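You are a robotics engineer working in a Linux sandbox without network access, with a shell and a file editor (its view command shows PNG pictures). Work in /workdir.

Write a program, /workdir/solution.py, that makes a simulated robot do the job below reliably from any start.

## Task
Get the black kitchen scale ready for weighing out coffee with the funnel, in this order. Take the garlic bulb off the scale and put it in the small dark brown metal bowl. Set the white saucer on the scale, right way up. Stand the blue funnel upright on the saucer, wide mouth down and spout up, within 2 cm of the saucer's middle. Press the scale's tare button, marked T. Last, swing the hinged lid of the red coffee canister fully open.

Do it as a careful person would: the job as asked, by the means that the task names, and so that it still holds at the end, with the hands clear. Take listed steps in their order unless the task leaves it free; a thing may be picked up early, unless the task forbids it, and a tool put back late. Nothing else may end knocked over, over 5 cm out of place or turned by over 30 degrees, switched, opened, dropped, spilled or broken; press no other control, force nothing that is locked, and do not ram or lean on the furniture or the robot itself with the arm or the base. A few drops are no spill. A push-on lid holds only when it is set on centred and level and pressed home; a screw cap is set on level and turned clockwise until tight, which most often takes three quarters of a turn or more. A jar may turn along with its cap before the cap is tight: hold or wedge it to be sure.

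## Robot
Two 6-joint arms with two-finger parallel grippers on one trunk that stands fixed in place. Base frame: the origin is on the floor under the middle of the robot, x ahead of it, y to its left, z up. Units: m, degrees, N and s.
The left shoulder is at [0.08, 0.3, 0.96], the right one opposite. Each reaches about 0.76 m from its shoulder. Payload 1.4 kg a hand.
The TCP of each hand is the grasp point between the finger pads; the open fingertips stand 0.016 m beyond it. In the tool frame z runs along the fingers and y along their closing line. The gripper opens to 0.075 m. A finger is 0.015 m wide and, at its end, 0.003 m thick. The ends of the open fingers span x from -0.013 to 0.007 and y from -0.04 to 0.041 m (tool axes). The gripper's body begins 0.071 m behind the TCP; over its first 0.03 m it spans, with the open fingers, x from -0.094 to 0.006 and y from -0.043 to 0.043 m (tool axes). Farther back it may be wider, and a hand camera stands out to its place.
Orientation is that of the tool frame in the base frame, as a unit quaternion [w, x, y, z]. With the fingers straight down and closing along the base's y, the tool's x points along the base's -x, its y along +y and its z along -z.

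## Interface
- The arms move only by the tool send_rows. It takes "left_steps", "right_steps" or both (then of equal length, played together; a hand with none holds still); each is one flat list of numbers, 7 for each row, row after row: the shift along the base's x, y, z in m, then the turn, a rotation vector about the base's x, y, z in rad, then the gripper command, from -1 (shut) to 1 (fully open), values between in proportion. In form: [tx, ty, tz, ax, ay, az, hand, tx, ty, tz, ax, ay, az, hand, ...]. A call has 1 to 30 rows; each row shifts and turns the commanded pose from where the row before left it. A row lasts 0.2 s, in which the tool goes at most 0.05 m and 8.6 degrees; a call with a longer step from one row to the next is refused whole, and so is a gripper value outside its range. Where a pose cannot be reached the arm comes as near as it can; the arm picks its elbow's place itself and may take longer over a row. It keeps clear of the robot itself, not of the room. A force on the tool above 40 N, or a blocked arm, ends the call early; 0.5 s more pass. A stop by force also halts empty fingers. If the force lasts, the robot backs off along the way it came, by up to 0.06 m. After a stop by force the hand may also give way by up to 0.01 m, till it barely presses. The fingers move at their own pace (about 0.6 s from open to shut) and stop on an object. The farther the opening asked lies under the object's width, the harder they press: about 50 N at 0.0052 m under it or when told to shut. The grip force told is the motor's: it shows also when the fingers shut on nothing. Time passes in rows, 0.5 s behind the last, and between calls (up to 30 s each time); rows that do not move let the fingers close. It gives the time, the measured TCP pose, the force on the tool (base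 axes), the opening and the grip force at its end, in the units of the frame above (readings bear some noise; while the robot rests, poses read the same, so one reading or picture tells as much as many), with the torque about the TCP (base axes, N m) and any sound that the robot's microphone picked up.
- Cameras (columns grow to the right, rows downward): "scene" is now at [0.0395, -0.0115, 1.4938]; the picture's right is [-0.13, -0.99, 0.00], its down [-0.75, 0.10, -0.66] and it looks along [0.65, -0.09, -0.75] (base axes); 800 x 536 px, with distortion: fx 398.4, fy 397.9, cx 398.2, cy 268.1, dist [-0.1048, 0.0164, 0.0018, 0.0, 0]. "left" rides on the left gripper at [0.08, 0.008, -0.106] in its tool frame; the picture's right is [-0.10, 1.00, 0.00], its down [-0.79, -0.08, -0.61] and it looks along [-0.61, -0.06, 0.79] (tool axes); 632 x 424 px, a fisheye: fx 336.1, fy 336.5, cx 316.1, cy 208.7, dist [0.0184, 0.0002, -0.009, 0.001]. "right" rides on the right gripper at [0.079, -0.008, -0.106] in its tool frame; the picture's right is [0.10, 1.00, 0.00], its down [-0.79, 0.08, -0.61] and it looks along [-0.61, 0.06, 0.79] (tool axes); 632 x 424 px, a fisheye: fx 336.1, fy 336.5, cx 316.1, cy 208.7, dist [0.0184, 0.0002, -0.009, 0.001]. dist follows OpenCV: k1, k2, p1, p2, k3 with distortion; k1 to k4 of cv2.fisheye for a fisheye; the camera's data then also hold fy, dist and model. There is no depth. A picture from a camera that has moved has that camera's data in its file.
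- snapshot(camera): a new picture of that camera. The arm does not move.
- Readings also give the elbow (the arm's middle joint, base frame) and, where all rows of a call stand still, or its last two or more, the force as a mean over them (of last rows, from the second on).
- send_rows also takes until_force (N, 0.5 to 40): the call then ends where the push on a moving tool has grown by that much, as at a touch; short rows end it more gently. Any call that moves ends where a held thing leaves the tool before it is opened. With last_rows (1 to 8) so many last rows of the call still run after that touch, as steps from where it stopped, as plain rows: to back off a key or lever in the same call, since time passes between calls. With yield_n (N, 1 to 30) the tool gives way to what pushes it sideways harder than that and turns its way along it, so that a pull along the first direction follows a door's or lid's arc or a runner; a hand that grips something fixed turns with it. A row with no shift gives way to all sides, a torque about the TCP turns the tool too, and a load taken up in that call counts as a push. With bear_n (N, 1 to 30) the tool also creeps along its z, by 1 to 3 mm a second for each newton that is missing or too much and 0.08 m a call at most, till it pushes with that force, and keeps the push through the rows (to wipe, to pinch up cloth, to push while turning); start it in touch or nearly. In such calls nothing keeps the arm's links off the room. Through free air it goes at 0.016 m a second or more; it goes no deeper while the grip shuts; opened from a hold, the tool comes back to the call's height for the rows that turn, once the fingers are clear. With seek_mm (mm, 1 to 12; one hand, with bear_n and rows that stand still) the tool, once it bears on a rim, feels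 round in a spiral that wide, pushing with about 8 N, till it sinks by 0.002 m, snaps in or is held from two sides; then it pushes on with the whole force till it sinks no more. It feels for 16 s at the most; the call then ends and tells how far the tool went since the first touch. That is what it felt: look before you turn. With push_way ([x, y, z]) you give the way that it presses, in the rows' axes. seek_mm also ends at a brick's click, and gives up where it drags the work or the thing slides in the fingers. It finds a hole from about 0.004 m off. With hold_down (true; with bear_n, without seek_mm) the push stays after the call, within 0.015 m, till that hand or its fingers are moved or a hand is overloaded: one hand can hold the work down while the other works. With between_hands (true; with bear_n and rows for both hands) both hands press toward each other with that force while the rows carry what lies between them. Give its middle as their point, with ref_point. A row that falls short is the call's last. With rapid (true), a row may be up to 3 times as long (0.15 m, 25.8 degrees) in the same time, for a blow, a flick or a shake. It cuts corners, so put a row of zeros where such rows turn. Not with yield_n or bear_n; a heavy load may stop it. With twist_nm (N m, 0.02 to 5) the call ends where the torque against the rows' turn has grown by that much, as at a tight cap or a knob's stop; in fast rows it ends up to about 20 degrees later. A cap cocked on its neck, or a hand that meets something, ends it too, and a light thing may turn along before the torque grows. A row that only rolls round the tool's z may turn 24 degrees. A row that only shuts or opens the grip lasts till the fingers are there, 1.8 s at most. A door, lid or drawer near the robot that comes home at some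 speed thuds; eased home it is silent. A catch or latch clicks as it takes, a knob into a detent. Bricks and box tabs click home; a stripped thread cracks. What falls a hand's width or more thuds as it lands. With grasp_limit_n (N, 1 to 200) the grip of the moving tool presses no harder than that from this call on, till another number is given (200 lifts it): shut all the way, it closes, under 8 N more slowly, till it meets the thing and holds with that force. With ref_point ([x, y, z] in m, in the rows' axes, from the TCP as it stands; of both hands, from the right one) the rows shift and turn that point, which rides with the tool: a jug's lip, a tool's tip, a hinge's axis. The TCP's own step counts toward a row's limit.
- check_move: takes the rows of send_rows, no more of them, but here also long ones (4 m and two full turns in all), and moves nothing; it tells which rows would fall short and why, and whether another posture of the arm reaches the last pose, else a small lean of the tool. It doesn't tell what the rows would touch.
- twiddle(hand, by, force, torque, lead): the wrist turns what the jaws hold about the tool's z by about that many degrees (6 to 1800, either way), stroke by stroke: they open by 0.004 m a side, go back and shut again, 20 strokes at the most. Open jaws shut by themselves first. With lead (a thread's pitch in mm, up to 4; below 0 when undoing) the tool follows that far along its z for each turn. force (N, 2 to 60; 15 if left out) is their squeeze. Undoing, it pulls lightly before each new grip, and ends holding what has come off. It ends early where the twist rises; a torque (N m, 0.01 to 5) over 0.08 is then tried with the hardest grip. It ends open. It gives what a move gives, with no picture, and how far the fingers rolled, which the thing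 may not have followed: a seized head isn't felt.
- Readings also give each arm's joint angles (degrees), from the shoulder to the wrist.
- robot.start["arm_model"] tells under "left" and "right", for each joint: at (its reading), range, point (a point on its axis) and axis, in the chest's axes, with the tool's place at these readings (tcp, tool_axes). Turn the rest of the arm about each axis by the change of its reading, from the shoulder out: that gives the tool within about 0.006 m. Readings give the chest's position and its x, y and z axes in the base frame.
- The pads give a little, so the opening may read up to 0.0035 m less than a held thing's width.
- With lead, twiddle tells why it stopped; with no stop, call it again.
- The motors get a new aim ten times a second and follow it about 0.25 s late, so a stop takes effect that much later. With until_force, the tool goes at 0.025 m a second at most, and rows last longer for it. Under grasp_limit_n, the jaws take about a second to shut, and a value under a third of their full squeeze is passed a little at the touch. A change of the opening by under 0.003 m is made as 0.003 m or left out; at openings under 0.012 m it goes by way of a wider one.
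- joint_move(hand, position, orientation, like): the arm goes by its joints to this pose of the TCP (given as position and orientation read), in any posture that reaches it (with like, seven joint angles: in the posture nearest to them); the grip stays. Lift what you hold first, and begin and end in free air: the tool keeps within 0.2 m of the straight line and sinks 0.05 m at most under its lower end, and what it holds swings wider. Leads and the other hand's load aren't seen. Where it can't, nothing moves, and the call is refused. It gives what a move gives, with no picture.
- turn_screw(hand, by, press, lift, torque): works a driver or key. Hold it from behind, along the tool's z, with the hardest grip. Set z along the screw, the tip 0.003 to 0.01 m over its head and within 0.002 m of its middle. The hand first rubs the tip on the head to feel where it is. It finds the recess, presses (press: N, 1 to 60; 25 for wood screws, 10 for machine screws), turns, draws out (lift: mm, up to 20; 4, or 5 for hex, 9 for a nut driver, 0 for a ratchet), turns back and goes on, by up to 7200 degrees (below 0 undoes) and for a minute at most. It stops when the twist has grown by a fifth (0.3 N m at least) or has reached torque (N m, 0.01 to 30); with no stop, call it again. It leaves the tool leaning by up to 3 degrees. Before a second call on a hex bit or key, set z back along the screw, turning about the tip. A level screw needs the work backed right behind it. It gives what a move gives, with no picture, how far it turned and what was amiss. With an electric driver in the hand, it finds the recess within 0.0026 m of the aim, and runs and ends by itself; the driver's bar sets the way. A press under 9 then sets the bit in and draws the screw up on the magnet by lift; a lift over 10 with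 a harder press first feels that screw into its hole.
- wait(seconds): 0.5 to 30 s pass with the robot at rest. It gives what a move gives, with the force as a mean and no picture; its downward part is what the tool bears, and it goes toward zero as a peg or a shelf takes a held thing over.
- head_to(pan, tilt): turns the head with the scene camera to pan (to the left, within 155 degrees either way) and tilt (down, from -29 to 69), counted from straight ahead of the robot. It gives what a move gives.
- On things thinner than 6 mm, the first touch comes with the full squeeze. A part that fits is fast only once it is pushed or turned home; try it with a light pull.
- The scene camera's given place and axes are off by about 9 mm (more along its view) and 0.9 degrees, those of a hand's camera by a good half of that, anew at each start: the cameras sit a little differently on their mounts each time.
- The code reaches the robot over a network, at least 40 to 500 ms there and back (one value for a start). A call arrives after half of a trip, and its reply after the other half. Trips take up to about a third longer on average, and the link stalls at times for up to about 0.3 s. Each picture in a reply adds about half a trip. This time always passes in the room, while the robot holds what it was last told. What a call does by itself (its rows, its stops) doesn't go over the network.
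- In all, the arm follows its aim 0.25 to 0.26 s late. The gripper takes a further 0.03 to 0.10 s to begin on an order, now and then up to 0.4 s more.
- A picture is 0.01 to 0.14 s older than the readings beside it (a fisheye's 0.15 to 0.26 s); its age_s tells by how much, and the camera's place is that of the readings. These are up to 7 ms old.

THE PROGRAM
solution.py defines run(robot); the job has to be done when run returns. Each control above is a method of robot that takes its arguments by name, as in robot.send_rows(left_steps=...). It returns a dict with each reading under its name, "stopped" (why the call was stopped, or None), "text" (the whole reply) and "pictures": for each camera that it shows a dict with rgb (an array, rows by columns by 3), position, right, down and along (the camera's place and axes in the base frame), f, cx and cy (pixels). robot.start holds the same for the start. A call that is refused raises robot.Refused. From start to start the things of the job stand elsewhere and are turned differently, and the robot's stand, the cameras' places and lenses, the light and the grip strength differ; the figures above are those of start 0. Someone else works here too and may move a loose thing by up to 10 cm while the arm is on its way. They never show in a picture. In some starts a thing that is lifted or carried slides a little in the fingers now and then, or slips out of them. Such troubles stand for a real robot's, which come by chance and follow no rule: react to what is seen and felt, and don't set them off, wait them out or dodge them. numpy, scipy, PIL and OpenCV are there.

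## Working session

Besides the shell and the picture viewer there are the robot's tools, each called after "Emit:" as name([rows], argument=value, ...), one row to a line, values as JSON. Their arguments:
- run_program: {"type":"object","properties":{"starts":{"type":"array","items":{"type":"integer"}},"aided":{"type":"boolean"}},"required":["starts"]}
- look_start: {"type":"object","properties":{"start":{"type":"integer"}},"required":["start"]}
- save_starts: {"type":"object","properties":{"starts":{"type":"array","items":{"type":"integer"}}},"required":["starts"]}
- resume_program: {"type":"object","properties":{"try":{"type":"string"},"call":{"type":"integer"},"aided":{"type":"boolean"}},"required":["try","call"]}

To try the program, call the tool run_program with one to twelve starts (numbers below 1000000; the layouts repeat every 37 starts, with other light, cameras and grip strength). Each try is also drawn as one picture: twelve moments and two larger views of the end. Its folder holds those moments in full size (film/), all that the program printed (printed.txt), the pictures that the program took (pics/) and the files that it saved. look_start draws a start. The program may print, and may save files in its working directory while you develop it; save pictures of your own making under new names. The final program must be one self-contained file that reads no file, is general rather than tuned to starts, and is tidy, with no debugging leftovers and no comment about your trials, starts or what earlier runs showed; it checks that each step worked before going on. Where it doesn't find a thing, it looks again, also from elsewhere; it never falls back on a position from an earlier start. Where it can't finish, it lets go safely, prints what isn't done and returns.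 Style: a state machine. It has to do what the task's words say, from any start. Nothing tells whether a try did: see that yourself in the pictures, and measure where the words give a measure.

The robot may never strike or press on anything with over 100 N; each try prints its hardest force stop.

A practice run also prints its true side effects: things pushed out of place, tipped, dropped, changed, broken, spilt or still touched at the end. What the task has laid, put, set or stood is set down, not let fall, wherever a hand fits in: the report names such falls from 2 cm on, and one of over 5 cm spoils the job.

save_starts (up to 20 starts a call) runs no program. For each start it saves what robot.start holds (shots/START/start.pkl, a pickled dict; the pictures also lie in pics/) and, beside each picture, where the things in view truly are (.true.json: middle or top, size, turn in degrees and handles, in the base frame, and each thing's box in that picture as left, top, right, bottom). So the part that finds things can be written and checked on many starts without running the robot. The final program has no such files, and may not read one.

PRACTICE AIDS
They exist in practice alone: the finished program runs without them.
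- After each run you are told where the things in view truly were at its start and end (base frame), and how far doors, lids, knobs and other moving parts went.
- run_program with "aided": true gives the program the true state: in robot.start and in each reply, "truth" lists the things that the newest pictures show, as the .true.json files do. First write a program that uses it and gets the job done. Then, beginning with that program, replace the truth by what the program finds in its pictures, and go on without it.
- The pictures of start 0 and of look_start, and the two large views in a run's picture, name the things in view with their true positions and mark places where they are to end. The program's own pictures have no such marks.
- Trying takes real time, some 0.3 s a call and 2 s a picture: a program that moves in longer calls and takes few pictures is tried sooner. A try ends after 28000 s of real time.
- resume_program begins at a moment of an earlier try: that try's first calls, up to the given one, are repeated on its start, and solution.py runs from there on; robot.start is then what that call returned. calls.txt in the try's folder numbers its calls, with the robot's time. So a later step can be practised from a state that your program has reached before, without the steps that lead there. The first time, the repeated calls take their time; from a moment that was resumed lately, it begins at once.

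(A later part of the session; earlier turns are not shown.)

View /workdir/pics/ends.png

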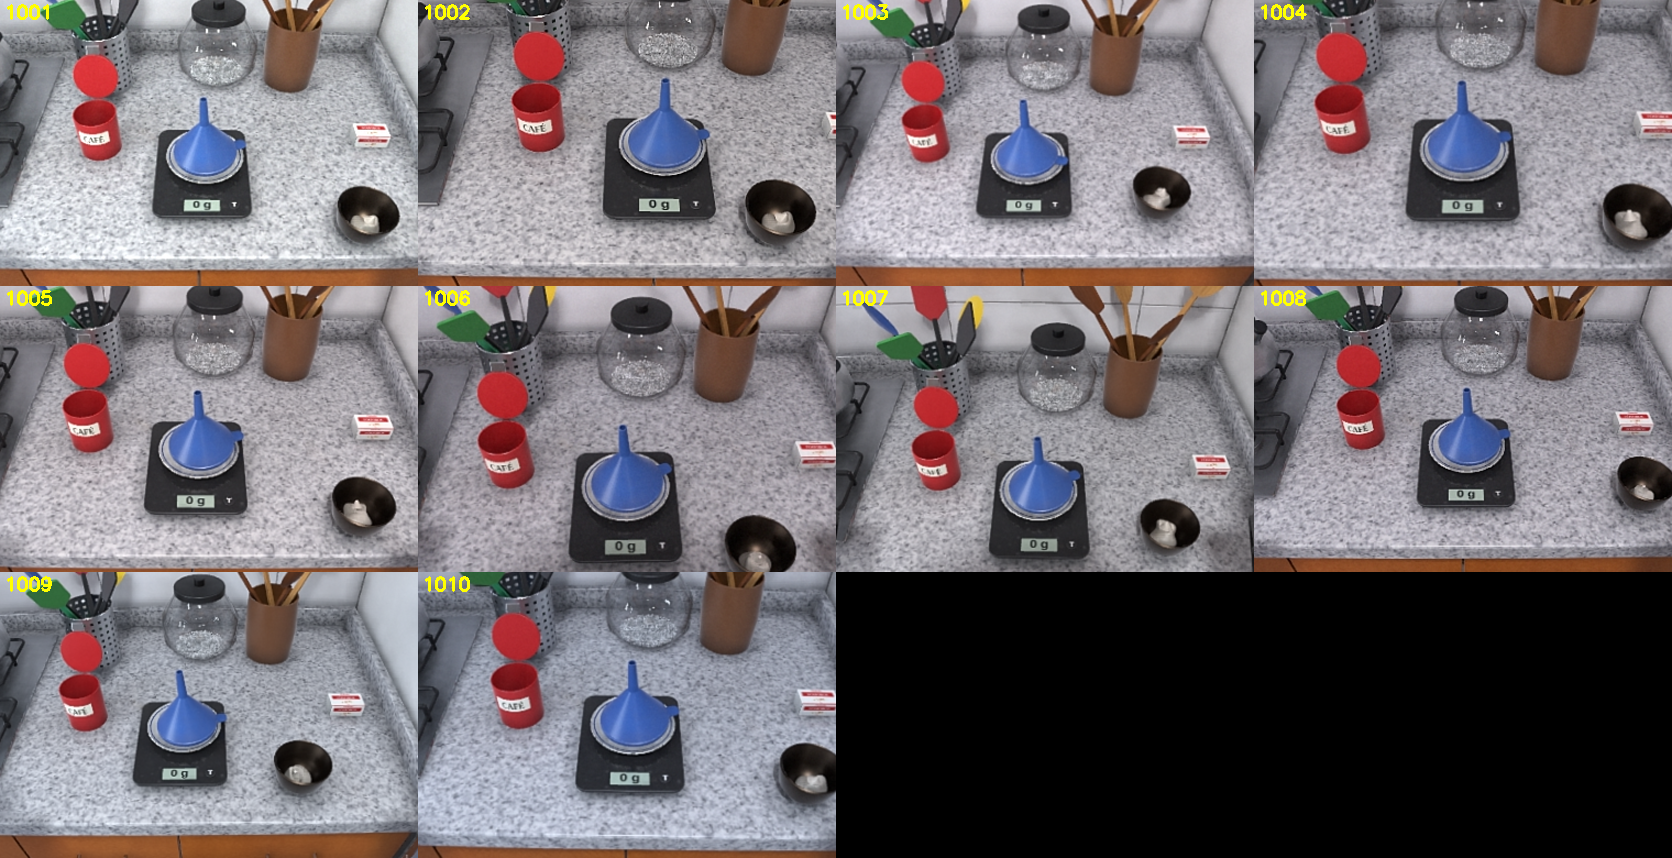

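View /workdir/runs/033_start1009/film.png

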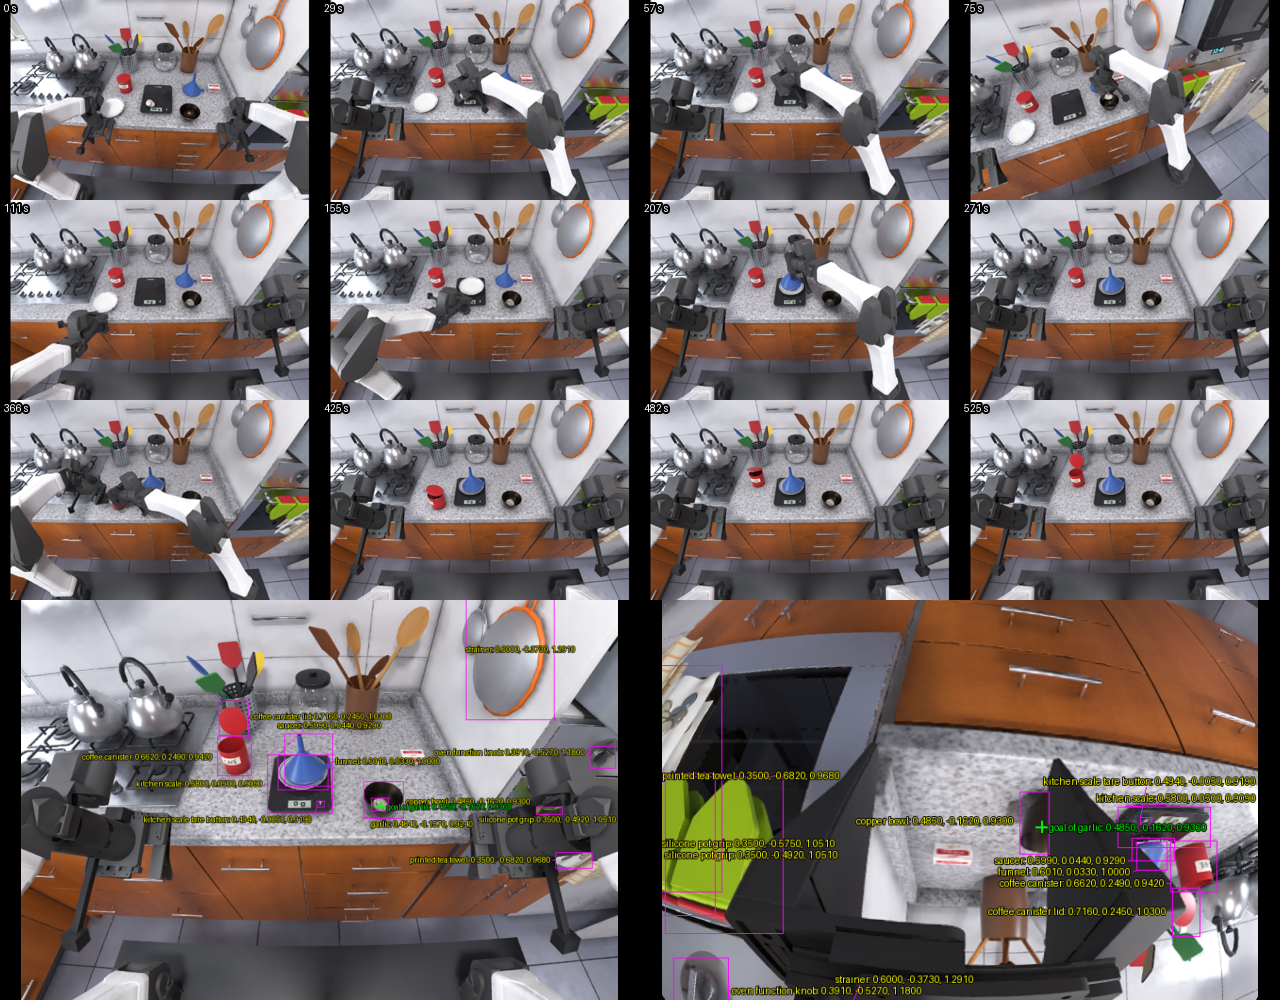

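Emit:
run_program(starts=[1011,1012,1013,1014,1015,1016,1017,1018,1019,1020,1021,1022])

```text
start 1011: the program ran to its end; ended at 269 s after 201 calls; force stops 0; side effects: none; picture: runs/034_start1011/film.png
truly, at the start (base frame, m): garlic middle [0.607, -0.035, 0.936], turned 151.0 degrees; copper bowl middle [0.534, -0.271, 0.93], turned -89.0 degrees; saucer middle [0.531, 0.236, 0.911], turned -61.0 degrees; kitchen scale pan top [0.648, 0.0, 0.918], turned -90.0 degrees; funnel middle [0.715, -0.206, 0.962], turned -90.0 degrees; kitchen scale tare button middle [0.544, -0.055, 0.919], slid to -0.0 (shut 0.0, open 0.002); coffee canister lid middle [0.708, 0.2, 0.989], turned to -0.0 degrees (shut 0.0, open 105.0); silicone pot grip middle [0.4, -0.542, 1.051], turned -90.0 degrees; front right gas knob middle [0.61, 0.55, 0.919], turned to 0.0 degrees (shut 0.0, open 180.0); coffee canister middle [0.71, 0.2, 0.942], turned -90.0 degrees; back right gas knob middle [0.61, 0.613, 0.919], turned to 0.0 degrees (shut 0.0, open 180.0); kitchen scale middle [0.63, 0.0, 0.909], turned -90.0 degrees; matches box middle [0.73, -0.34, 0.915], turned -90.0 degrees; utensil unit top drawer middle [0.694, -0.215, 0.719], slid to 0.0 (shut 0.0, open 0.43); back middle gas knob middle [0.61, 0.675, 0.919], turned to 0.0 degrees (shut 0.0, open 180.0); printed tea towel middle [0.4, -0.732, 0.968], its own corners [[0.39, -0.674, 0.824], [0.395, -0.783, 0.823], [0.403, -0.786, 0.862], [0.409, -0.675, 0.859]], 6% lying open
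truly, at the end (base frame, m): garlic middle [0.526, -0.268, 0.924], turned 143.0 degrees; copper bowl middle [0.534, -0.271, 0.93], turned -88.0 degrees; saucer middle [0.647, -0.003, 0.929], turned -76.0 degrees; kitchen scale pan top [0.648, 0.0, 0.918], turned -90.0 degrees; funnel middle [0.65, -0.012, 1.001], turned -76.0 degrees; kitchen scale tare button middle [0.544, -0.055, 0.919], slid to -0.0 (shut 0.0, open 0.002); coffee canister lid middle [0.708, 0.2, 0.989], turned to -0.0 degrees (shut 0.0, open 105.0); silicone pot grip middle [0.4, -0.542, 1.051], turned -90.0 degrees; silicone pot grip middle [0.4, -0.626, 1.051], turned -90.0 degrees; oven function knob middle [0.441, -0.577, 1.18], turned to 0.0 degrees (shut 0.0, open 120.0)
truly, parts that move: kitchen scale tare button slides from 0 (shut) to 2 (open) mm: -0 at the start, -0 to 2 on the way, -0 at the end; coffee canister lid turns from 0 (shut) to 105 (open) degrees: -0 at the start, -0 to -0 on the way, -0 at the end; front right gas knob turns from 0 (shut) to 180 (open) degrees: 0 at the start, 0 to 0 on the way, 0 at the end; back right gas knob turns from 0 (shut) to 180 (open) degrees: 0 at the start, 0 to 0 on the way, 0 at the end; utensil unit top drawer slides from 0 (shut) to 430 (open) mm: 0 at the start, 0 to 0 on the way, 0 at the end; back middle gas knob turns from 0 (shut) to 180 (open) degrees: 0 at the start, 0 to 0 on the way, 0 at the end; oven function knob turns from 0 (shut) to 120 (open) degrees: 0 at the start, 0 to 0 on the way, 0 at the end
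Setback: the funnel is not where it was.
Setback: there is no place where both hands reach the canister.
Setback: there is no place where both hands reach the canister.
Setback: there is no place where both hands reach the canister.
Setback: there is no place where both hands reach the canister.
Setback: there is no place where both hands reach the canister.
Setback: there is no place where both hands reach the canister.
Setback: there is no place where both hands reach the canister.
Setback: there is no place where both hands reach the canister.
Not done: the lid's catch undone; the canister back in its place; the lid fully open.

start 1012: the program ran to its end; ended at 395 s after 321 calls; force stops 0; side effects: none; picture: runs/034_start1012/film.png
truly, at the start (base frame, m): garlic middle [0.522, 0.024, 0.936], turned 86.0 degrees; copper bowl middle [0.451, -0.257, 0.93], turned 90.0 degrees; saucer middle [0.526, 0.24, 0.911], turned 81.0 degrees; kitchen scale pan top [0.598, 0.0, 0.918], turned -90.0 degrees; funnel middle [0.626, -0.225, 0.962], turned -90.0 degrees; kitchen scale tare button middle [0.494, -0.055, 0.919], slid to -0.0 (shut 0.0, open 0.002); coffee canister lid middle [0.658, 0.2, 0.989], turned to -0.0 degrees (shut 0.0, open 105.0); silicone pot grip middle [0.35, -0.542, 1.051], turned -90.0 degrees; front right gas knob middle [0.56, 0.55, 0.919], turned to 0.0 degrees (shut 0.0, open 180.0); coffee canister middle [0.66, 0.2, 0.942], turned -90.0 degrees; matches box middle [0.68, -0.34, 0.915], turned -90.0 degrees; utensil unit top drawer middle [0.644, -0.215, 0.719], slid to 0.0 (shut 0.0, open 0.43); back right gas knob middle [0.56, 0.613, 0.919], turned to 0.0 degrees (shut 0.0, open 180.0); kitchen scale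 middle [0.58, 0.0, 0.909], turned -90.0 degrees
truly, at the end (base frame, m): garlic middle [0.449, -0.261, 0.924], turned 52.0 degrees; copper bowl middle [0.451, -0.258, 0.93], turned 89.0 degrees; saucer middle [0.598, -0.005, 0.929], turned 62.0 degrees; funnel middle [0.606, -0.012, 1.001], turned -49.0 degrees; kitchen scale tare button middle [0.494, -0.055, 0.919], slid to -0.0 (shut 0.0, open 0.002); coffee canister lid middle [0.715, 0.198, 1.03], turned to 105.0 degrees (shut 0.0, open 105.0); silicone pot grip middle [0.35, -0.542, 1.051], turned -90.0 degrees; oven function knob middle [0.391, -0.577, 1.18], turned to 0.0 degrees (shut 0.0, open 120.0); silicone pot grip middle [0.35, -0.626, 1.051], turned -90.0 degrees; front right gas knob middle [0.56, 0.55, 0.919], turned to 0.0 degrees (shut 0.0, open 180.0); strainer middle [0.6, -0.423, 1.291], turned -90.0 degrees
truly, parts that move: kitchen scale tare button slides from 0 (shut) to 2 (open) mm: -0 at the start, -0 to 2 on the way, -0 at the end; coffee canister lid turns from 0 (shut) to 105 (open) degrees: -0 at the start, -0 to 105 on the way, 105 at the end; front right gas knob turns from 0 (shut) to 180 (open) degrees: 0 at the start, 0 to 0 on the way, 0 at the end; utensil unit top drawer slides from 0 (shut) to 430 (open) mm: 0 at the start, 0 to 0 on the way, 0 at the end; back right gas knob turns from 0 (shut) to 180 (open) degrees: 0 at the start, 0 to 0 on the way, 0 at the end; oven function knob turns from 0 (shut) to 120 (open) degrees: 0 at the start, 0 to 0 on the way, 0 at the end; utensil unit second drawer slides from 0 (shut) to 430 (open) mm: 0 at the start, 0 to 0 on the way, 0 at the end; back middle gas knob turns from 0 (shut) to 180 (open) degrees: 0 at the start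, 0 to 0 on the way, 0 at the end
The scale is ready and the canister is open.

start 1013: the program ran to its end; ended at 404 s after 329 calls; force stops 0; side effects: none; picture: runs/034_start1013/film.png
truly, at the start (base frame, m): garlic middle [0.587, -0.009, 0.936], turned 164.0 degrees; copper bowl middle [0.508, -0.176, 0.93], turned 108.0 degrees; saucer middle [0.501, 0.32, 0.911], turned 92.0 degrees; kitchen scale pan top [0.598, 0.05, 0.918], turned -90.0 degrees; funnel middle [0.647, -0.151, 0.962], turned -90.0 degrees; kitchen scale tare button middle [0.494, -0.005, 0.919], slid to -0.0 (shut 0.0, open 0.002); coffee canister lid middle [0.658, 0.25, 0.989], turned to -0.0 degrees (shut 0.0, open 105.0); coffee canister middle [0.66, 0.25, 0.942], turned -90.0 degrees; kitchen scale middle [0.58, 0.05, 0.909], turned -90.0 degrees; matches box middle [0.68, -0.29, 0.915], turned -90.0 degrees; front right gas knob middle [0.56, 0.6, 0.919], turned to 0.0 degrees (shut 0.0, open 180.0); printed tea towel middle [0.35, -0.682, 0.968], its own corners [[0.34, -0.624, 0.824], [0.345, -0.733, 0.823], [0.353, -0.736, 0.862], [0.359, -0.625, 0.859]], 6% lying open; utensil unit top drawer middle [0.644, -0.165, 0.719], slid to 0.0 (shut 0.0, open 0.43); oven door middle [0.408, -0.697, 0.888], turned to -0.0 degrees (shut 0.0, open 88.0); back right gas knob middle [0.56, 0.663, 0.919], turned to 0.0 degrees (shut 0.0, open 180.0)
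truly, at the end (base frame, m): garlic middle [0.503, -0.174, 0.924], turned 145.0 degrees; copper bowl middle [0.508, -0.176, 0.93], turned 108.0 degrees; saucer middle [0.599, 0.044, 0.929], turned 67.0 degrees; kitchen scale pan top [0.598, 0.05, 0.918], turned -90.0 degrees; funnel middle [0.596, 0.033, 1.0], turned -103.0 degrees; kitchen scale tare button middle [0.494, -0.005, 0.919], slid to -0.0 (shut 0.0, open 0.002); coffee canister lid middle [0.717, 0.247, 1.03], turned to 105.0 degrees (shut 0.0, open 105.0); silicone pot grip middle [0.35, -0.492, 1.051], turned -90.0 degrees; silicone pot grip middle [0.35, -0.575, 1.051], turned -90.0 degrees; oven function knob middle [0.391, -0.527, 1.18], turned to 0.0 degrees (shut 0.0, open 120.0); printed tea towel middle [0.35, -0.682, 0.968], its own corners [[0.34, -0.624, 0.824], [0.345, -0.733, 0.823], [0.353, -0.736, 0.862], [0.359, -0.625, 0.859]], 6% lying open; strainer middle [0.6, -0.373, 1.291], turned -90.0 degrees; coffee canister middle [0.662, 0.249, 0.942], turned -92.0 degrees; kitchen scale middle [0.58, 0.05, 0.909], turned -90.0 degrees
truly, parts that move: kitchen scale tare button slides from 0 (shut) to 2 (open) mm: -0 at the start, -0 to 2 on the way, -0 at the end; coffee canister lid turns from 0 (shut) to 105 (open) degrees: -0 at the start, -0 to 105 on the way, 105 at the end; front right gas knob turns from 0 (shut) to 180 (open) degrees: 0 at the start, 0 to 0 on the way, 0 at the end; utensil unit top drawer slides from 0 (shut) to 430 (open) mm: 0 at the start, 0 to 0 on the way, 0 at the end; oven door turns from 0 (shut) to 88 (open) degrees: -0 at the start, -0 to -0 on the way, -0 at the end; back right gas knob turns from 0 (shut) to 180 (open) degrees: 0 at the start, 0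 to 0 on the way, 0 at the end; oven function knob turns from 0 (shut) to 120 (open) degrees: 0 at the start, 0 to 0 on the way, 0 at the end; utensil unit second drawer slides from 0 (shut) to 430 (open) mm: 0 at the start, 0 to 0 on the way, 0 at the end
The scale is ready and the canister is open.

start 1014: the program ran to its end; ended at 428 s after 321 calls; force stops 0; side effects: none; picture: runs/034_start1014/film.png
truly, at the start (base frame, m): garlic middle [0.614, -0.095, 0.936], turned -117.0 degrees; copper bowl middle [0.442, -0.278, 0.93], turned 122.0 degrees; saucer middle [0.434, 0.214, 0.911], turned 163.0 degrees; kitchen scale pan top [0.548, -0.05, 0.918], turned -90.0 degrees; funnel middle [0.625, -0.241, 0.962], turned -90.0 degrees; kitchen scale tare button middle [0.444, -0.105, 0.919], slid to -0.0 (shut 0.0, open 0.002); coffee canister lid middle [0.608, 0.15, 0.989], turned to -0.0 degrees (shut 0.0, open 105.0); front right gas knob middle [0.51, 0.5, 0.919], turned to 0.0 degrees (shut 0.0, open 180.0); back right gas knob middle [0.51, 0.563, 0.919], turned to 0.0 degrees (shut 0.0, open 180.0); matches box middle [0.63, -0.39, 0.915], turned -90.0 degrees; coffee canister middle [0.61, 0.15, 0.942], turned -90.0 degrees; utensil unit top drawer middle [0.594, -0.265, 0.719], slid to 0.0 (shut 0.0, open 0.43); back middle gas knob middle [0.51, 0.625, 0.919], turned to 0.0 degrees (shut 0.0, open 180.0); kitchen scale middle [0.53, -0.05, 0.909], turned -90.0 degrees; oven door middle [0.358, -0.797, 0.888], turned to -0.0 degrees (shut 0.0, open 88.0); back left gas knob middle [0.51, 0.688, 0.919], turned to 0.0 degrees (shut 0.0, open 180.0)
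truly, at the end (base frame, m): garlic middle [0.437, -0.282, 0.924], turned -134.0 degrees; copper bowl middle [0.442, -0.278, 0.93], turned 122.0 degrees; saucer middle [0.547, -0.051, 0.929], turned 146.0 degrees; funnel middle [0.55, -0.06, 1.001], turned -71.0 degrees; kitchen scale tare button middle [0.444, -0.105, 0.919], slid to -0.0 (shut 0.0, open 0.002); coffee canister lid middle [0.664, 0.147, 1.03], turned to 105.0 degrees (shut 0.0, open 105.0); silicone pot grip middle [0.3, -0.592, 1.051], turned -90.0 degrees; front right gas knob middle [0.51, 0.5, 0.919], turned to 0.0 degrees (shut 0.0, open 180.0); oven function knob middle [0.341, -0.628, 1.18], turned to 0.0 degrees (shut 0.0, open 120.0); silicone pot grip middle [0.3, -0.676, 1.051], turned -90.0 degrees; back right gas knob middle [0.51, 0.563, 0.919], turned to 0.0 degrees (shut 0.0, open 180.0); kitchen scale middle [0.53, -0.05, 0.909], turned -90.0 degrees; strainer middle [0.55, -0.473, 1.291], turned -90.0 degrees; coffee canister middle [0.61, 0.15, 0.942], turned -93.0 degrees; matches box middle [0.63, -0.39, 0.915], turned -90.0 degrees; back middle gas knob middle [0.51, 0.625, 0.919], turned to 0.0 degrees (shut 0.0, open 180.0)
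truly, parts that move: kitchen scale tare button slides from 0 (shut) to 2 (open) mm: -0 at the start, -0 to 2 on the way, -0 at the end; coffee canister lid turns from 0 (shut) to 105 (open) degrees: -0 at the start, -0 to 105 on the way, 105 at the end; front right gas knob turns from 0 (shut) to 180 (open) degrees: 0 at the start, 0 to 0 on the way, 0 at the end; back right gas knob turns from 0 (shut) to 180 (open) degrees: 0 at the start, 0 to 0 on the way, 0 at the end; utensil unit top drawer slides from 0 (shut) to 430 (open) mm: 0 at the start, 0 to 0 on the way, 0 at the end; back middle gas knob turns from 0 (shut) to 180 (open) degrees: 0 at the start, 0 to 0 on the way, 0 at the end; oven door turns from 0 (shut) to 88 (open) degrees: -0 at the start, -0 to -0 on the way, -0 at the end; back left gas knob turns from 0 (shut) to 180 (open) degrees: 0 at the start, 0 to 0 on the way, 0 at the end
The scale is ready and the canister is open.

start 1015: the program ran to its end; ended at 422 s after 339 calls; force stops 0; side effects: none; picture: runs/034_start1015/film.png
truly, at the start (base frame, m): garlic middle [0.541, -0.011, 0.936], turned 178.0 degrees; copper bowl middle [0.442, -0.318, 0.93], turned -106.0 degrees; saucer middle [0.436, 0.222, 0.911], turned 22.0 degrees; kitchen scale pan top [0.548, 0.0, 0.918], turned -90.0 degrees; funnel middle [0.532, -0.172, 0.962], turned -90.0 degrees; kitchen scale tare button middle [0.444, -0.055, 0.919], slid to -0.0 (shut 0.0, open 0.002); coffee canister lid middle [0.608, 0.2, 0.989], turned to -0.0 degrees (shut 0.0, open 105.0); front right gas knob middle [0.51, 0.55, 0.919], turned to 0.0 degrees (shut 0.0, open 180.0); coffee canister middle [0.61, 0.2, 0.942], turned -90.0 degrees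; kitchen scale middle [0.53, 0.0, 0.909], turned -90.0 degrees; utensil unit top drawer middle [0.594, -0.215, 0.719], slid to 0.0 (shut 0.0, open 0.43); silicone pot grip middle [0.3, -0.542, 1.051], turned -90.0 degrees; matches box middle [0.63, -0.34, 0.915], turned -90.0 degrees; back right gas knob middle [0.51, 0.613, 0.919], turned to 0.0 degrees (shut 0.0, open 180.0); silicone pot grip middle [0.3, -0.626, 1.051], turned -90.0 degrees; back middle gas knob middle [0.51, 0.675, 0.919], turned to 0.0 degrees (shut 0.0, open 180.0)
truly, at the end (base frame, m): garlic middle [0.435, -0.317, 0.924], turned 143.0 degrees; copper bowl middle [0.442, -0.319, 0.93], turned -107.0 degrees; saucer middle [0.547, -0.003, 0.929], turned 4.0 degrees; funnel middle [0.55, -0.013, 1.001], turned -74.0 degrees; kitchen scale tare button middle [0.444, -0.055, 0.919], slid to -0.0 (shut 0.0, open 0.002); coffee canister lid middle [0.668, 0.195, 1.03], turned to 105.0 degrees (shut 0.0, open 105.0); silicone pot grip middle [0.3, -0.542, 1.051], turned -90.0 degrees; oven function knob middle [0.341, -0.577, 1.18], turned to 0.0 degrees (shut 0.0, open 120.0); silicone pot grip middle [0.3, -0.626, 1.051], turned -90.0 degrees; front right gas knob middle [0.51, 0.55, 0.919], turned to 0.0 degrees (shut 0.0, open 180.0); coffee canister middle [0.613, 0.196, 0.942], turned -91.0 degrees; strainer middle [0.55, -0.423, 1.291], turned -90.0 degrees; printed tea towel middle [0.3, -0.732, 0.968], its own corners [[0.29, -0.674, 0.824], [0.295, -0.783, 0.823], [0.303, -0.786, 0.862], [0.309, -0.675, 0.859]], 6% lying open; kitchen scale middle [0.53, 0.0, 0.909], turned -90.0 degrees; matches box middle [0.63, -0.34, 0.915], turned -90.0 degrees
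truly, parts that move: kitchen scale tare button slides from 0 (shut) to 2 (open) mm: -0 at the start, -0 to 2 on the way, -0 at the end; coffee canister lid turns from 0 (shut) to 105 (open) degrees: -0 at the start, -0 to 105 on the way, 105 at the end; front right gas knob turns from 0 (shut) to 180 (open) degrees: 0 at the start, 0 to 0 on the way, 0 at the end; utensil unit top drawer slides from 0 (shut) to 430 (open) mm: 0 at the start, 0 to 0 on the way, 0 at the end; back right gas knob turns from 0 (shut) to 180 (open) degrees: 0 at the start, 0 to 0 on the way, 0 at the end; back middle gas knob turns from 0 (shut) to 180 (open) degrees: 0 at the start, 0 to 0 on the way, 0 at the end; oven function knob turns from 0 (shut) to 120 (open) degrees: 0 at the start, 0 to 0 on the way, 0 at the end; kettle whistle turns from 0 (shut) to 70 (open) degrees: -0 at the start, -0 to -0 on the way, -0 at the end
Setback: the funnel is not where it was.
The scale is ready and the canister is open.

start 1016: the program ran to its end; ended at 472 s after 319 calls; force stops 0; side effects: none; picture: runs/034_start1016/film.png
truly, at the start (base frame, m): garlic middle [0.525, -0.064, 0.936], turned -28.0 degrees; copper bowl middle [0.461, -0.299, 0.93], turned -96.0 degrees; saucer middle [0.475, 0.138, 0.911], turned -15.0 degrees; kitchen scale pan top [0.598, -0.05, 0.918], turned -90.0 degrees; funnel middle [0.618, -0.243, 0.962], turned -90.0 degrees; kitchen scale tare button middle [0.494, -0.105, 0.919], slid to -0.0 (shut 0.0, open 0.002); coffee canister lid middle [0.658, 0.15, 0.989], turned to -0.0 degrees (shut 0.0, open 105.0); front right gas knob middle [0.56, 0.5, 0.919], turned to 0.0 degrees (shut 0.0, open 180.0); silicone pot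 grip middle [0.35, -0.592, 1.051], turned -90.0 degrees; back right gas knob middle [0.56, 0.563, 0.919], turned to 0.0 degrees (shut 0.0, open 180.0); kitchen scale middle [0.58, -0.05, 0.909], turned -90.0 degrees; utensil unit top drawer middle [0.644, -0.265, 0.719], slid to 0.0 (shut 0.0, open 0.43); matches box middle [0.68, -0.39, 0.915], turned -90.0 degrees; coffee canister middle [0.66, 0.15, 0.942], turned -90.0 degrees; back middle gas knob middle [0.56, 0.625, 0.919], turned to 0.0 degrees (shut 0.0, open 180.0); silicone pot grip middle [0.35, -0.676, 1.051], turned -90.0 degrees
truly, at the end (base frame, m): garlic middle [0.463, -0.303, 0.924], turned -57.0 degrees; copper bowl middle [0.461, -0.299, 0.93], turned -97.0 degrees; saucer middle [0.598, -0.051, 0.929], turned -24.0 degrees; funnel middle [0.602, -0.059, 1.001], turned -75.0 degrees; kitchen scale tare button middle [0.494, -0.105, 0.919], slid to -0.0 (shut 0.0, open 0.002); coffee canister lid middle [0.716, 0.148, 1.03], turned to 105.0 degrees (shut 0.0, open 105.0); silicone pot grip middle [0.35, -0.592, 1.051], turned -90.0 degrees; oven function knob middle [0.391, -0.628, 1.18], turned to 0.0 degrees (shut 0.0, open 120.0); silicone pot grip middle [0.35, -0.676, 1.051], turned -90.0 degrees; front right gas knob middle [0.56, 0.5, 0.919], turned to 0.0 degrees (shut 0.0, open 180.0); back right gas knob middle [0.56, 0.563, 0.919], turned to 0.0 degrees (shut 0.0, open 180.0)
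truly, parts that move: kitchen scale tare button slides from 0 (shut) to 2 (open) mm: -0 at the start, -0 to 2 on the way, -0 at the end; coffee canister lid turns from 0 (shut) to 105 (open) degrees: -0 at the start, -0 to 105 on the way, 105 at the end; front right gas knob turns from 0 (shut) to 180 (open) degrees: 0 at the start, 0 to 0 on the way, 0 at the end; back right gas knob turns from 0 (shut) to 180 (open) degrees: 0 at the start, 0 to 0 on the way, 0 at the end; utensil unit top drawer slides from 0 (shut) to 430 (open) mm: 0 at the start, 0 to 0 on the way, 0 at the end; back middle gas knob turns from 0 (shut) to 180 (open) degrees: 0 at the start, 0 to 0 on the way, 0 at the end; oven function knob turns from 0 (shut) to 120 (open) degrees: 0 at the start, 0 to 0 on the way, 0 at the end; kettle whistle turns from 0 (shut) to 70 (open) degrees: -0 at the start, -0 to -0 on the way, -0 at the end
The scale is ready and the canister is open.

start 1017: the program ran to its end; ended at 527 s after 326 calls; force stops 0; side effects: none; picture: runs/034_start1017/film.png
truly, at the start (base frame, m): garlic middle [0.58, 0.047, 0.936], turned 136.0 degrees; copper bowl middle [0.459, -0.261, 0.93], turned -97.0 degrees; saucer middle [0.512, 0.198, 0.911], turned 79.0 degrees; kitchen scale pan top [0.598, 0.0, 0.918], turned -90.0 degrees; funnel middle [0.65, -0.197, 0.962], turned -90.0 degrees; kitchen scale tare button middle [0.494, -0.055, 0.919], slid to -0.0 (shut 0.0, open 0.002); coffee canister lid middle [0.658, 0.2, 0.989], turned to -0.0 degrees (shut 0.0, open 105.0); silicone pot grip middle [0.35, -0.542, 1.051], turned -90.0 degrees; front right gas knob middle [0.56, 0.55, 0.919], turned to 0.0 degrees (shut 0.0, open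 180.0); coffee canister middle [0.66, 0.2, 0.942], turned -90.0 degrees; matches box middle [0.68, -0.34, 0.915], turned -90.0 degrees; utensil unit top drawer middle [0.644, -0.215, 0.719], slid to 0.0 (shut 0.0, open 0.43); back right gas knob middle [0.56, 0.613, 0.919], turned to 0.0 degrees (shut 0.0, open 180.0); kitchen scale middle [0.58, 0.0, 0.909], turned -90.0 degrees
truly, at the end (base frame, m): garlic middle [0.452, -0.257, 0.924], turned 115.0 degrees; copper bowl middle [0.458, -0.262, 0.93], turned -101.0 degrees; saucer middle [0.598, -0.004, 0.929], turned 65.0 degrees; funnel middle [0.601, -0.012, 1.001], turned -73.0 degrees; kitchen scale tare button middle [0.494, -0.055, 0.919], slid to -0.0 (shut 0.0, open 0.002); coffee canister lid middle [0.716, 0.198, 1.03], turned to 105.0 degrees (shut 0.0, open 105.0); silicone pot grip middle [0.35, -0.542, 1.051], turned -90.0 degrees; silicone pot grip middle [0.35, -0.626, 1.051], turned -90.0 degrees; oven function knob middle [0.391, -0.577, 1.18], turned to 0.0 degrees (shut 0.0, open 120.0); front right gas knob middle [0.56, 0.55, 0.919], turned to 0.0 degrees (shut 0.0, open 180.0)
truly, parts that move: kitchen scale tare button slides from 0 (shut) to 2 (open) mm: -0 at the start, -0 to 2 on the way, -0 at the end; coffee canister lid turns from 0 (shut) to 105 (open) degrees: -0 at the start, -0 to 105 on the way, 105 at the end; front right gas knob turns from 0 (shut) to 180 (open) degrees: 0 at the start, 0 to 0 on the way, 0 at the end; utensil unit top drawer slides from 0 (shut) to 430 (open) mm: 0 at the start, 0 to 0 on the way, 0 at the end; back right gas knob turns from 0 (shut) to 180 (open) degrees: 0 at the start, 0 to 0 on the way, 0 at the end; oven function knob turns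 from 0 (shut) to 120 (open) degrees: 0 at the start, 0 to 0 on the way, 0 at the end; utensil unit second drawer slides from 0 (shut) to 430 (open) mm: 0 at the start, 0 to 0 on the way, 0 at the end; kettle whistle turns from 0 (shut) to 70 (open) degrees: -0 at the start, -0 to -0 on the way, -0 at the end
The scale is ready and the canister is open.

start 1018: the program ran to its end; ended at 549 s after 375 calls; force stops 0; side effects: none; picture: runs/034_start1018/film.png
truly, at the start (base frame, m): garlic middle [0.668, 0.102, 0.936], turned -90.0 degrees; copper bowl middle [0.518, -0.175, 0.93], turned 140.0 degrees; saucer middle [0.547, 0.33, 0.911], turned -84.0 degrees; kitchen scale pan top [0.648, 0.05, 0.918], turned -90.0 degrees; funnel middle [0.662, -0.175, 0.962], turned -90.0 degrees; kitchen scale tare button middle [0.544, -0.005, 0.919], slid to -0.0 (shut 0.0, open 0.002); coffee canister lid middle [0.708, 0.25, 0.989], turned to -0.0 degrees (shut 0.0, open 105.0); coffee canister middle [0.71, 0.25, 0.942], turned -90.0 degrees; matches box middle [0.73, -0.29, 0.915], turned -90.0 degrees; kitchen scale middle [0.63, 0.05, 0.909], turned -90.0 degrees; utensil unit top drawer middle [0.694, -0.165, 0.719], slid to 0.0 (shut 0.0, open 0.43); front right gas knob middle [0.61, 0.6, 0.919], turned to 0.0 degrees (shut 0.0, open 180.0); printed tea towel middle [0.4, -0.682, 0.968], its own corners [[0.39, -0.624, 0.824], [0.395, -0.733, 0.823], [0.403, -0.736, 0.862], [0.409, -0.625, 0.859]], 6% lying open; oven door middle [0.458, -0.697, 0.888], turned to -0.0 degrees (shut 0.0, open 88.0); back right gas knob middle [0.61, 0.663, 0.919], turned to 0.0 degrees (shut 0.0, open 180.0)
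truly, at the end (base frame, m): garlic middle [0.515, -0.181, 0.924], turned -115.0 degrees; copper bowl middle [0.518, -0.175, 0.93], turned 140.0 degrees; saucer middle [0.647, 0.048, 0.929], turned -108.0 degrees; kitchen scale pan top [0.648, 0.05, 0.918], turned -90.0 degrees; funnel middle [0.646, 0.038, 1.001], turned -93.0 degrees; kitchen scale tare button middle [0.544, -0.005, 0.919], slid to -0.0 (shut 0.0, open 0.002); coffee canister lid middle [0.767, 0.246, 1.03], turned to 105.0 degrees (shut 0.0, open 105.0); silicone pot grip middle [0.4, -0.492, 1.051], turned -90.0 degrees; silicone pot grip middle [0.4, -0.575, 1.051], turned -90.0 degrees; oven function knob middle [0.441, -0.527, 1.18], turned to 0.0 degrees (shut 0.0, open 120.0); printed tea towel middle [0.4, -0.682, 0.968], its own corners [[0.39, -0.624, 0.824], [0.395, -0.733, 0.823], [0.403, -0.736, 0.862], [0.409, -0.625, 0.859]], 6% lying open
truly, parts that move: kitchen scale tare button slides from 0 (shut) to 2 (open) mm: -0 at the start, -0 to 2 on the way, -0 at the end; coffee canister lid turns from 0 (shut) to 105 (open) degrees: -0 at the start, -0 to 105 on the way, 105 at the end; utensil unit top drawer slides from 0 (shut) to 430 (open) mm: 0 at the start, 0 to 0 on the way, 0 at the end; front right gas knob turns from 0 (shut) to 180 (open) degrees: 0 at the start, 0 to 0 on the way, 0 at the end; oven door turns from 0 (shut) to 88 (open) degrees: -0 at the start, -0 to -0 on the way, -0 at the end; back right gas knob turns from 0 (shut) to 180 (open) degrees: 0 at the start, 0 to 0 on the way, 0 at the end; oven function knob turns from 0 (shut) to 120 (open) degrees: 0 at the start, 0 to 0 on the way, 0 at the end; back middle gas knob turns from 0 (shut) to 180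 (open) degrees: 0 at the start, 0 to 0 on the way, 0 at the end
Setback: the garlic is not where it was.
The scale is ready and the canister is open.

start 1019: the program ran to its end; ended at 439 s after 321 calls; force stops 0; side effects: none; picture: runs/034_start1019/film.png
truly, at the start (base frame, m): garlic middle [0.482, -0.054, 0.936], turned 179.0 degrees; copper bowl middle [0.418, -0.235, 0.93], turned -94.0 degrees; saucer middle [0.429, 0.161, 0.911], turned 57.0 degrees; kitchen scale pan top [0.548, -0.05, 0.918], turned -90.0 degrees; funnel middle [0.596, -0.246, 0.962], turned -90.0 degrees; kitchen scale tare button middle [0.444, -0.105, 0.919], slid to -0.0 (shut 0.0, open 0.002); coffee canister lid middle [0.608, 0.15, 0.989], turned to -0.0 degrees (shut 0.0, open 105.0); front right gas knob middle [0.51, 0.5, 0.919], turned to 0.0 degrees (shut 0.0, open 180.0); back right gas knob middle [0.51, 0.563, 0.919], turned to 0.0 degrees (shut 0.0, open 180.0); matches box middle [0.63, -0.39, 0.915], turned -90.0 degrees; coffee canister middle [0.61, 0.15, 0.942], turned -90.0 degrees; silicone pot grip middle [0.3, -0.676, 1.051], turned -90.0 degrees; utensil unit top drawer middle [0.594, -0.265, 0.719], slid to 0.0 (shut 0.0, open 0.43); back middle gas knob middle [0.51, 0.625, 0.919], turned to 0.0 degrees (shut 0.0, open 180.0); oven function knob middle [0.341, -0.628, 1.18], turned to 0.0 degrees (shut 0.0, open 120.0); kitchen scale middle [0.53, -0.05, 0.909], turned -90.0 degrees
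truly, at the end (base frame, m): garlic middle [0.411, -0.238, 0.924], turned 148.0 degrees; copper bowl middle [0.419, -0.237, 0.93], turned -97.0 degrees; saucer middle [0.548, -0.054, 0.929], turned 46.0 degrees; funnel middle [0.552, -0.064, 1.0], turned -71.0 degrees; kitchen scale tare button middle [0.444, -0.105, 0.919], slid to -0.0 (shut 0.0, open 0.002); coffee canister lid middle [0.667, 0.148, 1.03], turned to 105.0 degrees (shut 0.0, open 105.0); silicone pot grip middle [0.3, -0.592, 1.051], turned -90.0 degrees; front right gas knob middle [0.51, 0.5, 0.919], turned to 0.0 degrees (shut 0.0, open 180.0); oven function knob middle [0.341, -0.628, 1.18], turned to 0.0 degrees (shut 0.0, open 120.0); silicone pot grip middle [0.3, -0.676, 1.051], turned -90.0 degrees; back right gas knob middle [0.51, 0.563, 0.919], turned to 0.0 degrees (shut 0.0, open 180.0); kitchen scale middle [0.53, -0.05, 0.909], turned -90.0 degrees; strainer middle [0.55, -0.473, 1.291], turned -90.0 degrees; coffee canister middle [0.612, 0.15, 0.942], turned -92.0 degrees; matches box middle [0.63, -0.39, 0.915], turned -90.0 degrees; back middle gas knob middle [0.51, 0.625, 0.919], turned to 0.0 degrees (shut 0.0, open 180.0)
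truly, parts that move: kitchen scale tare button slides from 0 (shut) to 2 (open) mm: -0 at the start, -0 to 2 on the way, -0 at the end; coffee canister lid turns from 0 (shut) to 105 (open) degrees: -0 at the start, -0 to 105 on the way, 105 at the end; front right gas knob turns from 0 (shut) to 180 (open) degrees: 0 at the start, 0 to 0 on the way, 0 at the end; back right gas knob turns from 0 (shut) to 180 (open) degrees: 0 at the start, 0 to 0 on the way, 0 at the end; utensil unit top drawer slides from 0 (shut) to 430 (open) mm: 0 at the start, 0 to 0 on the way, 0 at the end; back middle gas knob turns from 0 (shut) to 180 (open) degrees: 0 at the start, 0 to 0 on the way, 0 at the end; oven function knob turns from 0 (shut) to 120 (open) degrees: 0 at the start, 0 to 0 on the way, 0 at the end; kettle whistle turns from 0 (shut) to 70 (open) degrees: -0 at the start, -0 to -0 on the way, -0 at the end
The scale is ready and the canister is open.

start 1020: the program ran to its end; ended at 435 s after 366 calls; force stops 0; side effects: none; picture: runs/034_start1020/film.png
truly, at the start (base frame, m): garlic middle [0.657, -0.012, 0.936], turned -10.0 degrees; copper bowl middle [0.458, -0.317, 0.93], turned -55.0 degrees; saucer middle [0.513, 0.182, 0.911], turned 65.0 degrees; kitchen scale pan top [0.598, -0.05, 0.918], turned -90.0 degrees; funnel middle [0.66, -0.226, 0.962], turned -90.0 degrees; kitchen scale tare button middle [0.494, -0.105, 0.919], slid to -0.0 (shut 0.0, open 0.002); coffee canister lid middle [0.658, 0.15, 0.989], turned to -0.0 degrees (shut 0.0, open 105.0); front right gas knob middle [0.56, 0.5, 0.919], turned to 0.0 degrees (shut 0.0, open 180.0); silicone pot grip middle [0.35, -0.592, 1.051], turned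 -90.0 degrees; back right gas knob middle [0.56, 0.563, 0.919], turned to 0.0 degrees (shut 0.0, open 180.0); kitchen scale middle [0.58, -0.05, 0.909], turned -90.0 degrees; utensil unit top drawer middle [0.644, -0.265, 0.719], slid to 0.0 (shut 0.0, open 0.43); matches box middle [0.68, -0.39, 0.915], turned -90.0 degrees; coffee canister middle [0.66, 0.15, 0.942], turned -90.0 degrees; back middle gas knob middle [0.56, 0.625, 0.919], turned to 0.0 degrees (shut 0.0, open 180.0); silicone pot grip middle [0.35, -0.676, 1.051], turned -90.0 degrees
truly, at the end (base frame, m): garlic middle [0.453, -0.319, 0.923], turned -47.0 degrees; copper bowl middle [0.458, -0.318, 0.93], turned -55.0 degrees; saucer middle [0.6, -0.052, 0.929], turned 48.0 degrees; funnel middle [0.602, -0.062, 1.001], turned -73.0 degrees; kitchen scale tare button middle [0.494, -0.105, 0.919], slid to -0.0 (shut 0.0, open 0.002); coffee canister lid middle [0.717, 0.152, 1.03], turned to 105.0 degrees (shut 0.0, open 105.0); silicone pot grip middle [0.35, -0.592, 1.051], turned -90.0 degrees; oven function knob middle [0.391, -0.628, 1.18], turned to 0.0 degrees (shut 0.0, open 120.0); silicone pot grip middle [0.35, -0.676, 1.051], turned -90.0 degrees; front right gas knob middle [0.56, 0.5, 0.919], turned to 0.0 degrees (shut 0.0, open 180.0); back right gas knob middle [0.56, 0.563, 0.919], turned to 0.0 degrees (shut 0.0, open 180.0); kitchen scale middle [0.58, -0.05, 0.909], turned -90.0 degrees
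truly, parts that move: kitchen scale tare button slides from 0 (shut) to 2 (open) mm: -0 at the start, -0 to 2 on the way, -0 at the end; coffee canister lid turns from 0 (shut) to 105 (open) degrees: -0 at the start, -0 to 105 on the way, 105 at the end; front right gas knob turns from 0 (shut) to 180 (open) degrees: 0 at the start, 0 to 0 on the way, 0 at the end; back right gas knob turns from 0 (shut) to 180 (open) degrees: 0 at the start, 0 to 0 on the way, 0 at the end; utensil unit top drawer slides from 0 (shut) to 430 (open) mm: 0 at the start, 0 to 0 on the way, 0 at the end; back middle gas knob turns from 0 (shut) to 180 (open) degrees: 0 at the start, 0 to 0 on the way, 0 at the end; oven function knob turns from 0 (shut) to 120 (open) degrees: 0 at the start, 0 to 0 on the way, 0 at the end; kettle whistle turns from 0 (shut) to 70 (open) degrees: -0 at the start, -0 to -0 on the way, -0 at the end
The scale is ready and the canister is open.

start 1021: the program ran to its end; ended at 391 s after 320 calls; force stops 0; side effects: none; picture: runs/034_start1021/film.png
truly, at the start (base frame, m): garlic middle [0.547, 0.085, 0.936], turned 26.0 degrees; copper bowl middle [0.453, -0.234, 0.93], turned -51.0 degrees; saucer middle [0.514, 0.377, 0.911], turned 17.0 degrees; kitchen scale pan top [0.598, 0.1, 0.918], turned -90.0 degrees; funnel middle [0.672, -0.11, 0.962], turned -90.0 degrees; kitchen scale tare button middle [0.494, 0.045, 0.919], slid to -0.0 (shut 0.0, open 0.002); coffee canister lid middle [0.658, 0.3, 0.989], turned to -0.0 degrees (shut 0.0, open 105.0); silicone pot grip middle [0.35, -0.442, 1.051], turned -90.0 degrees; kitchen scale middle [0.58, 0.1, 0.909], turned -90.0 degrees; coffee canister middle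 [0.66, 0.3, 0.942], turned -90.0 degrees; matches box middle [0.68, -0.24, 0.915], turned -90.0 degrees; printed tea towel middle [0.35, -0.632, 0.968], its own corners [[0.34, -0.574, 0.824], [0.345, -0.683, 0.823], [0.353, -0.686, 0.862], [0.359, -0.575, 0.859]], 6% lying open; utensil unit top drawer middle [0.644, -0.115, 0.719], slid to 0.0 (shut 0.0, open 0.43); oven door middle [0.408, -0.647, 0.888], turned to -0.0 degrees (shut 0.0, open 88.0); front right gas knob middle [0.56, 0.65, 0.919], turned to 0.0 degrees (shut 0.0, open 180.0)
truly, at the end (base frame, m): garlic middle [0.453, -0.232, 0.923], turned -17.0 degrees; copper bowl middle [0.453, -0.235, 0.93], turned -51.0 degrees; saucer middle [0.599, 0.095, 0.929], turned -10.0 degrees; kitchen scale pan top [0.598, 0.1, 0.918], turned -90.0 degrees; funnel middle [0.604, 0.087, 1.001], turned -71.0 degrees; kitchen scale tare button middle [0.494, 0.045, 0.919], slid to -0.0 (shut 0.0, open 0.002); coffee canister lid middle [0.717, 0.299, 1.03], turned to 105.0 degrees (shut 0.0, open 105.0); silicone pot grip middle [0.35, -0.442, 1.051], turned -90.0 degrees; silicone pot grip middle [0.35, -0.525, 1.051], turned -90.0 degrees; oven function knob middle [0.391, -0.477, 1.18], turned to 0.0 degrees (shut 0.0, open 120.0); printed tea towel middle [0.35, -0.632, 0.968], its own corners [[0.34, -0.574, 0.824], [0.345, -0.683, 0.823], [0.353, -0.686, 0.862], [0.359, -0.575, 0.859]], 6% lying open; oven door middle [0.408, -0.647, 0.888], turned to -0.0 degrees (shut 0.0, open 88.0); kitchen scale middle [0.58, 0.1, 0.909], turned -90.0 degrees; strainer middle [0.6, -0.323, 1.291], turned -90.0 degrees; coffee canister middle [0.663, 0.3, 0.942], turned -91.0 degrees
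truly, parts that move: kitchen scale tare button slides from 0 (shut) to 2 (open) mm: -0 at the start, -0 to 2 on the way, -0 at the end; coffee canister lid turns from 0 (shut) to 105 (open) degrees: -0 at the start, -0 to 105 on the way, 105 at the end; utensil unit top drawer slides from 0 (shut) to 430 (open) mm: 0 at the start, 0 to 0 on the way, 0 at the end; oven door turns from 0 (shut) to 88 (open) degrees: -0 at the start, -0 to -0 on the way, -0 at the end; front right gas knob turns from 0 (shut) to 180 (open) degrees: 0 at the start, 0 to 0 on the way, 0 at the end; oven function knob turns from 0 (shut) to 120 (open) degrees: 0 at the start, 0 to 0 on the way, 0 at the end; back right gas knob turns from 0 (shut) to 180 (open) degrees: 0 at the start, 0 to 0 on the way, 0 at the end; back middle gas knob turns from 0 (shut) to 180 (open) degrees: 0 at the start, 0 to 0 on the way, 0 at the end
The scale is ready and the canister is open.

start 1022: the program ran to its end; ended at 429 s after 335 calls; force stops 0; side effects: none; picture: runs/034_start1022/film.png
truly, at the start (base frame, m): garlic middle [0.599, 0.045, 0.936], turned -42.0 degrees; copper bowl middle [0.522, -0.261, 0.93], turned 61.0 degrees; saucer middle [0.52, 0.255, 0.911], turned 60.0 degrees; kitchen scale pan top [0.648, 0.05, 0.918], turned -90.0 degrees; funnel middle [0.675, -0.171, 0.962], turned -90.0 degrees; kitchen scale tare button middle [0.544, -0.005, 0.919], slid to -0.0 (shut 0.0, open 0.002); coffee canister lid middle [0.708, 0.25, 0.989], turned to -0.0 degrees (shut 0.0, open 105.0); silicone pot grip middle [0.4, -0.492, 1.051], turned -90.0 degrees; silicone pot grip middle [0.4, -0.575, 1.051], turned -90.0 degrees; oven function knob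 middle [0.441, -0.527, 1.18], turned to 0.0 degrees (shut 0.0, open 120.0); printed tea towel middle [0.4, -0.682, 0.968], its own corners [[0.39, -0.624, 0.824], [0.395, -0.733, 0.823], [0.403, -0.736, 0.862], [0.409, -0.625, 0.859]], 6% lying open; kitchen scale middle [0.63, 0.05, 0.909], turned -90.0 degrees; coffee canister middle [0.71, 0.25, 0.942], turned -90.0 degrees; matches box middle [0.73, -0.29, 0.915], turned -90.0 degrees; oven door middle [0.458, -0.697, 0.888], turned to -0.0 degrees (shut 0.0, open 88.0); front right gas knob middle [0.61, 0.6, 0.919], turned to 0.0 degrees (shut 0.0, open 180.0)
truly, at the end (base frame, m): garlic middle [0.522, -0.265, 0.923], turned -73.0 degrees; copper bowl middle [0.522, -0.261, 0.93], turned 62.0 degrees; saucer middle [0.649, 0.044, 0.929], turned 44.0 degrees; kitchen scale pan top [0.648, 0.05, 0.918], turned -90.0 degrees; funnel middle [0.654, 0.036, 1.001], turned -64.0 degrees; kitchen scale tare button middle [0.544, -0.005, 0.919], slid to -0.0 (shut 0.0, open 0.002); coffee canister lid middle [0.762, 0.249, 1.03], turned to 105.0 degrees (shut 0.0, open 105.0); silicone pot grip middle [0.4, -0.492, 1.051], turned -90.0 degrees; silicone pot grip middle [0.4, -0.575, 1.051], turned -90.0 degrees; oven function knob middle [0.441, -0.527, 1.18], turned to 0.0 degrees (shut 0.0, open 120.0); printed tea towel middle [0.4, -0.682, 0.968], its own corners [[0.39, -0.624, 0.824], [0.395, -0.733, 0.823], [0.403, -0.736, 0.862], [0.409, -0.625, 0.859]], 6% lying open
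truly, parts that move: kitchen scale tare button slides from 0 (shut) to 2 (open) mm: -0 at the start, -0 to 2 on the way, -0 at the end; coffee canister lid turns from 0 (shut) to 105 (open) degrees: -0 at the start, -0 to 105 on the way, 105 at the end; oven function knob turns from 0 (shut) to 120 (open) degrees: 0 at the start, 0 to 0 on the way, 0 at the end; oven door turns from 0 (shut) to 88 (open) degrees: -0 at the start, -0 to -0 on the way, -0 at the end; front right gas knob turns from 0 (shut) to 180 (open) degrees: 0 at the start, 0 to 0 on the way, 0 at the end; utensil unit top drawer slides from 0 (shut) to 430 (open) mm: 0 at the start, 0 to 0 on the way, 0 at the end; back right gas knob turns from 0 (shut) to 180 (open) degrees: 0 at the start, 0 to 0 on the way, 0 at the end; kettle whistle turns from 0 (shut) to 70 (open) degrees: -0 at the start, -0 to -0 on the way, -0 at the end
The scale is ready and the canister is open.
```

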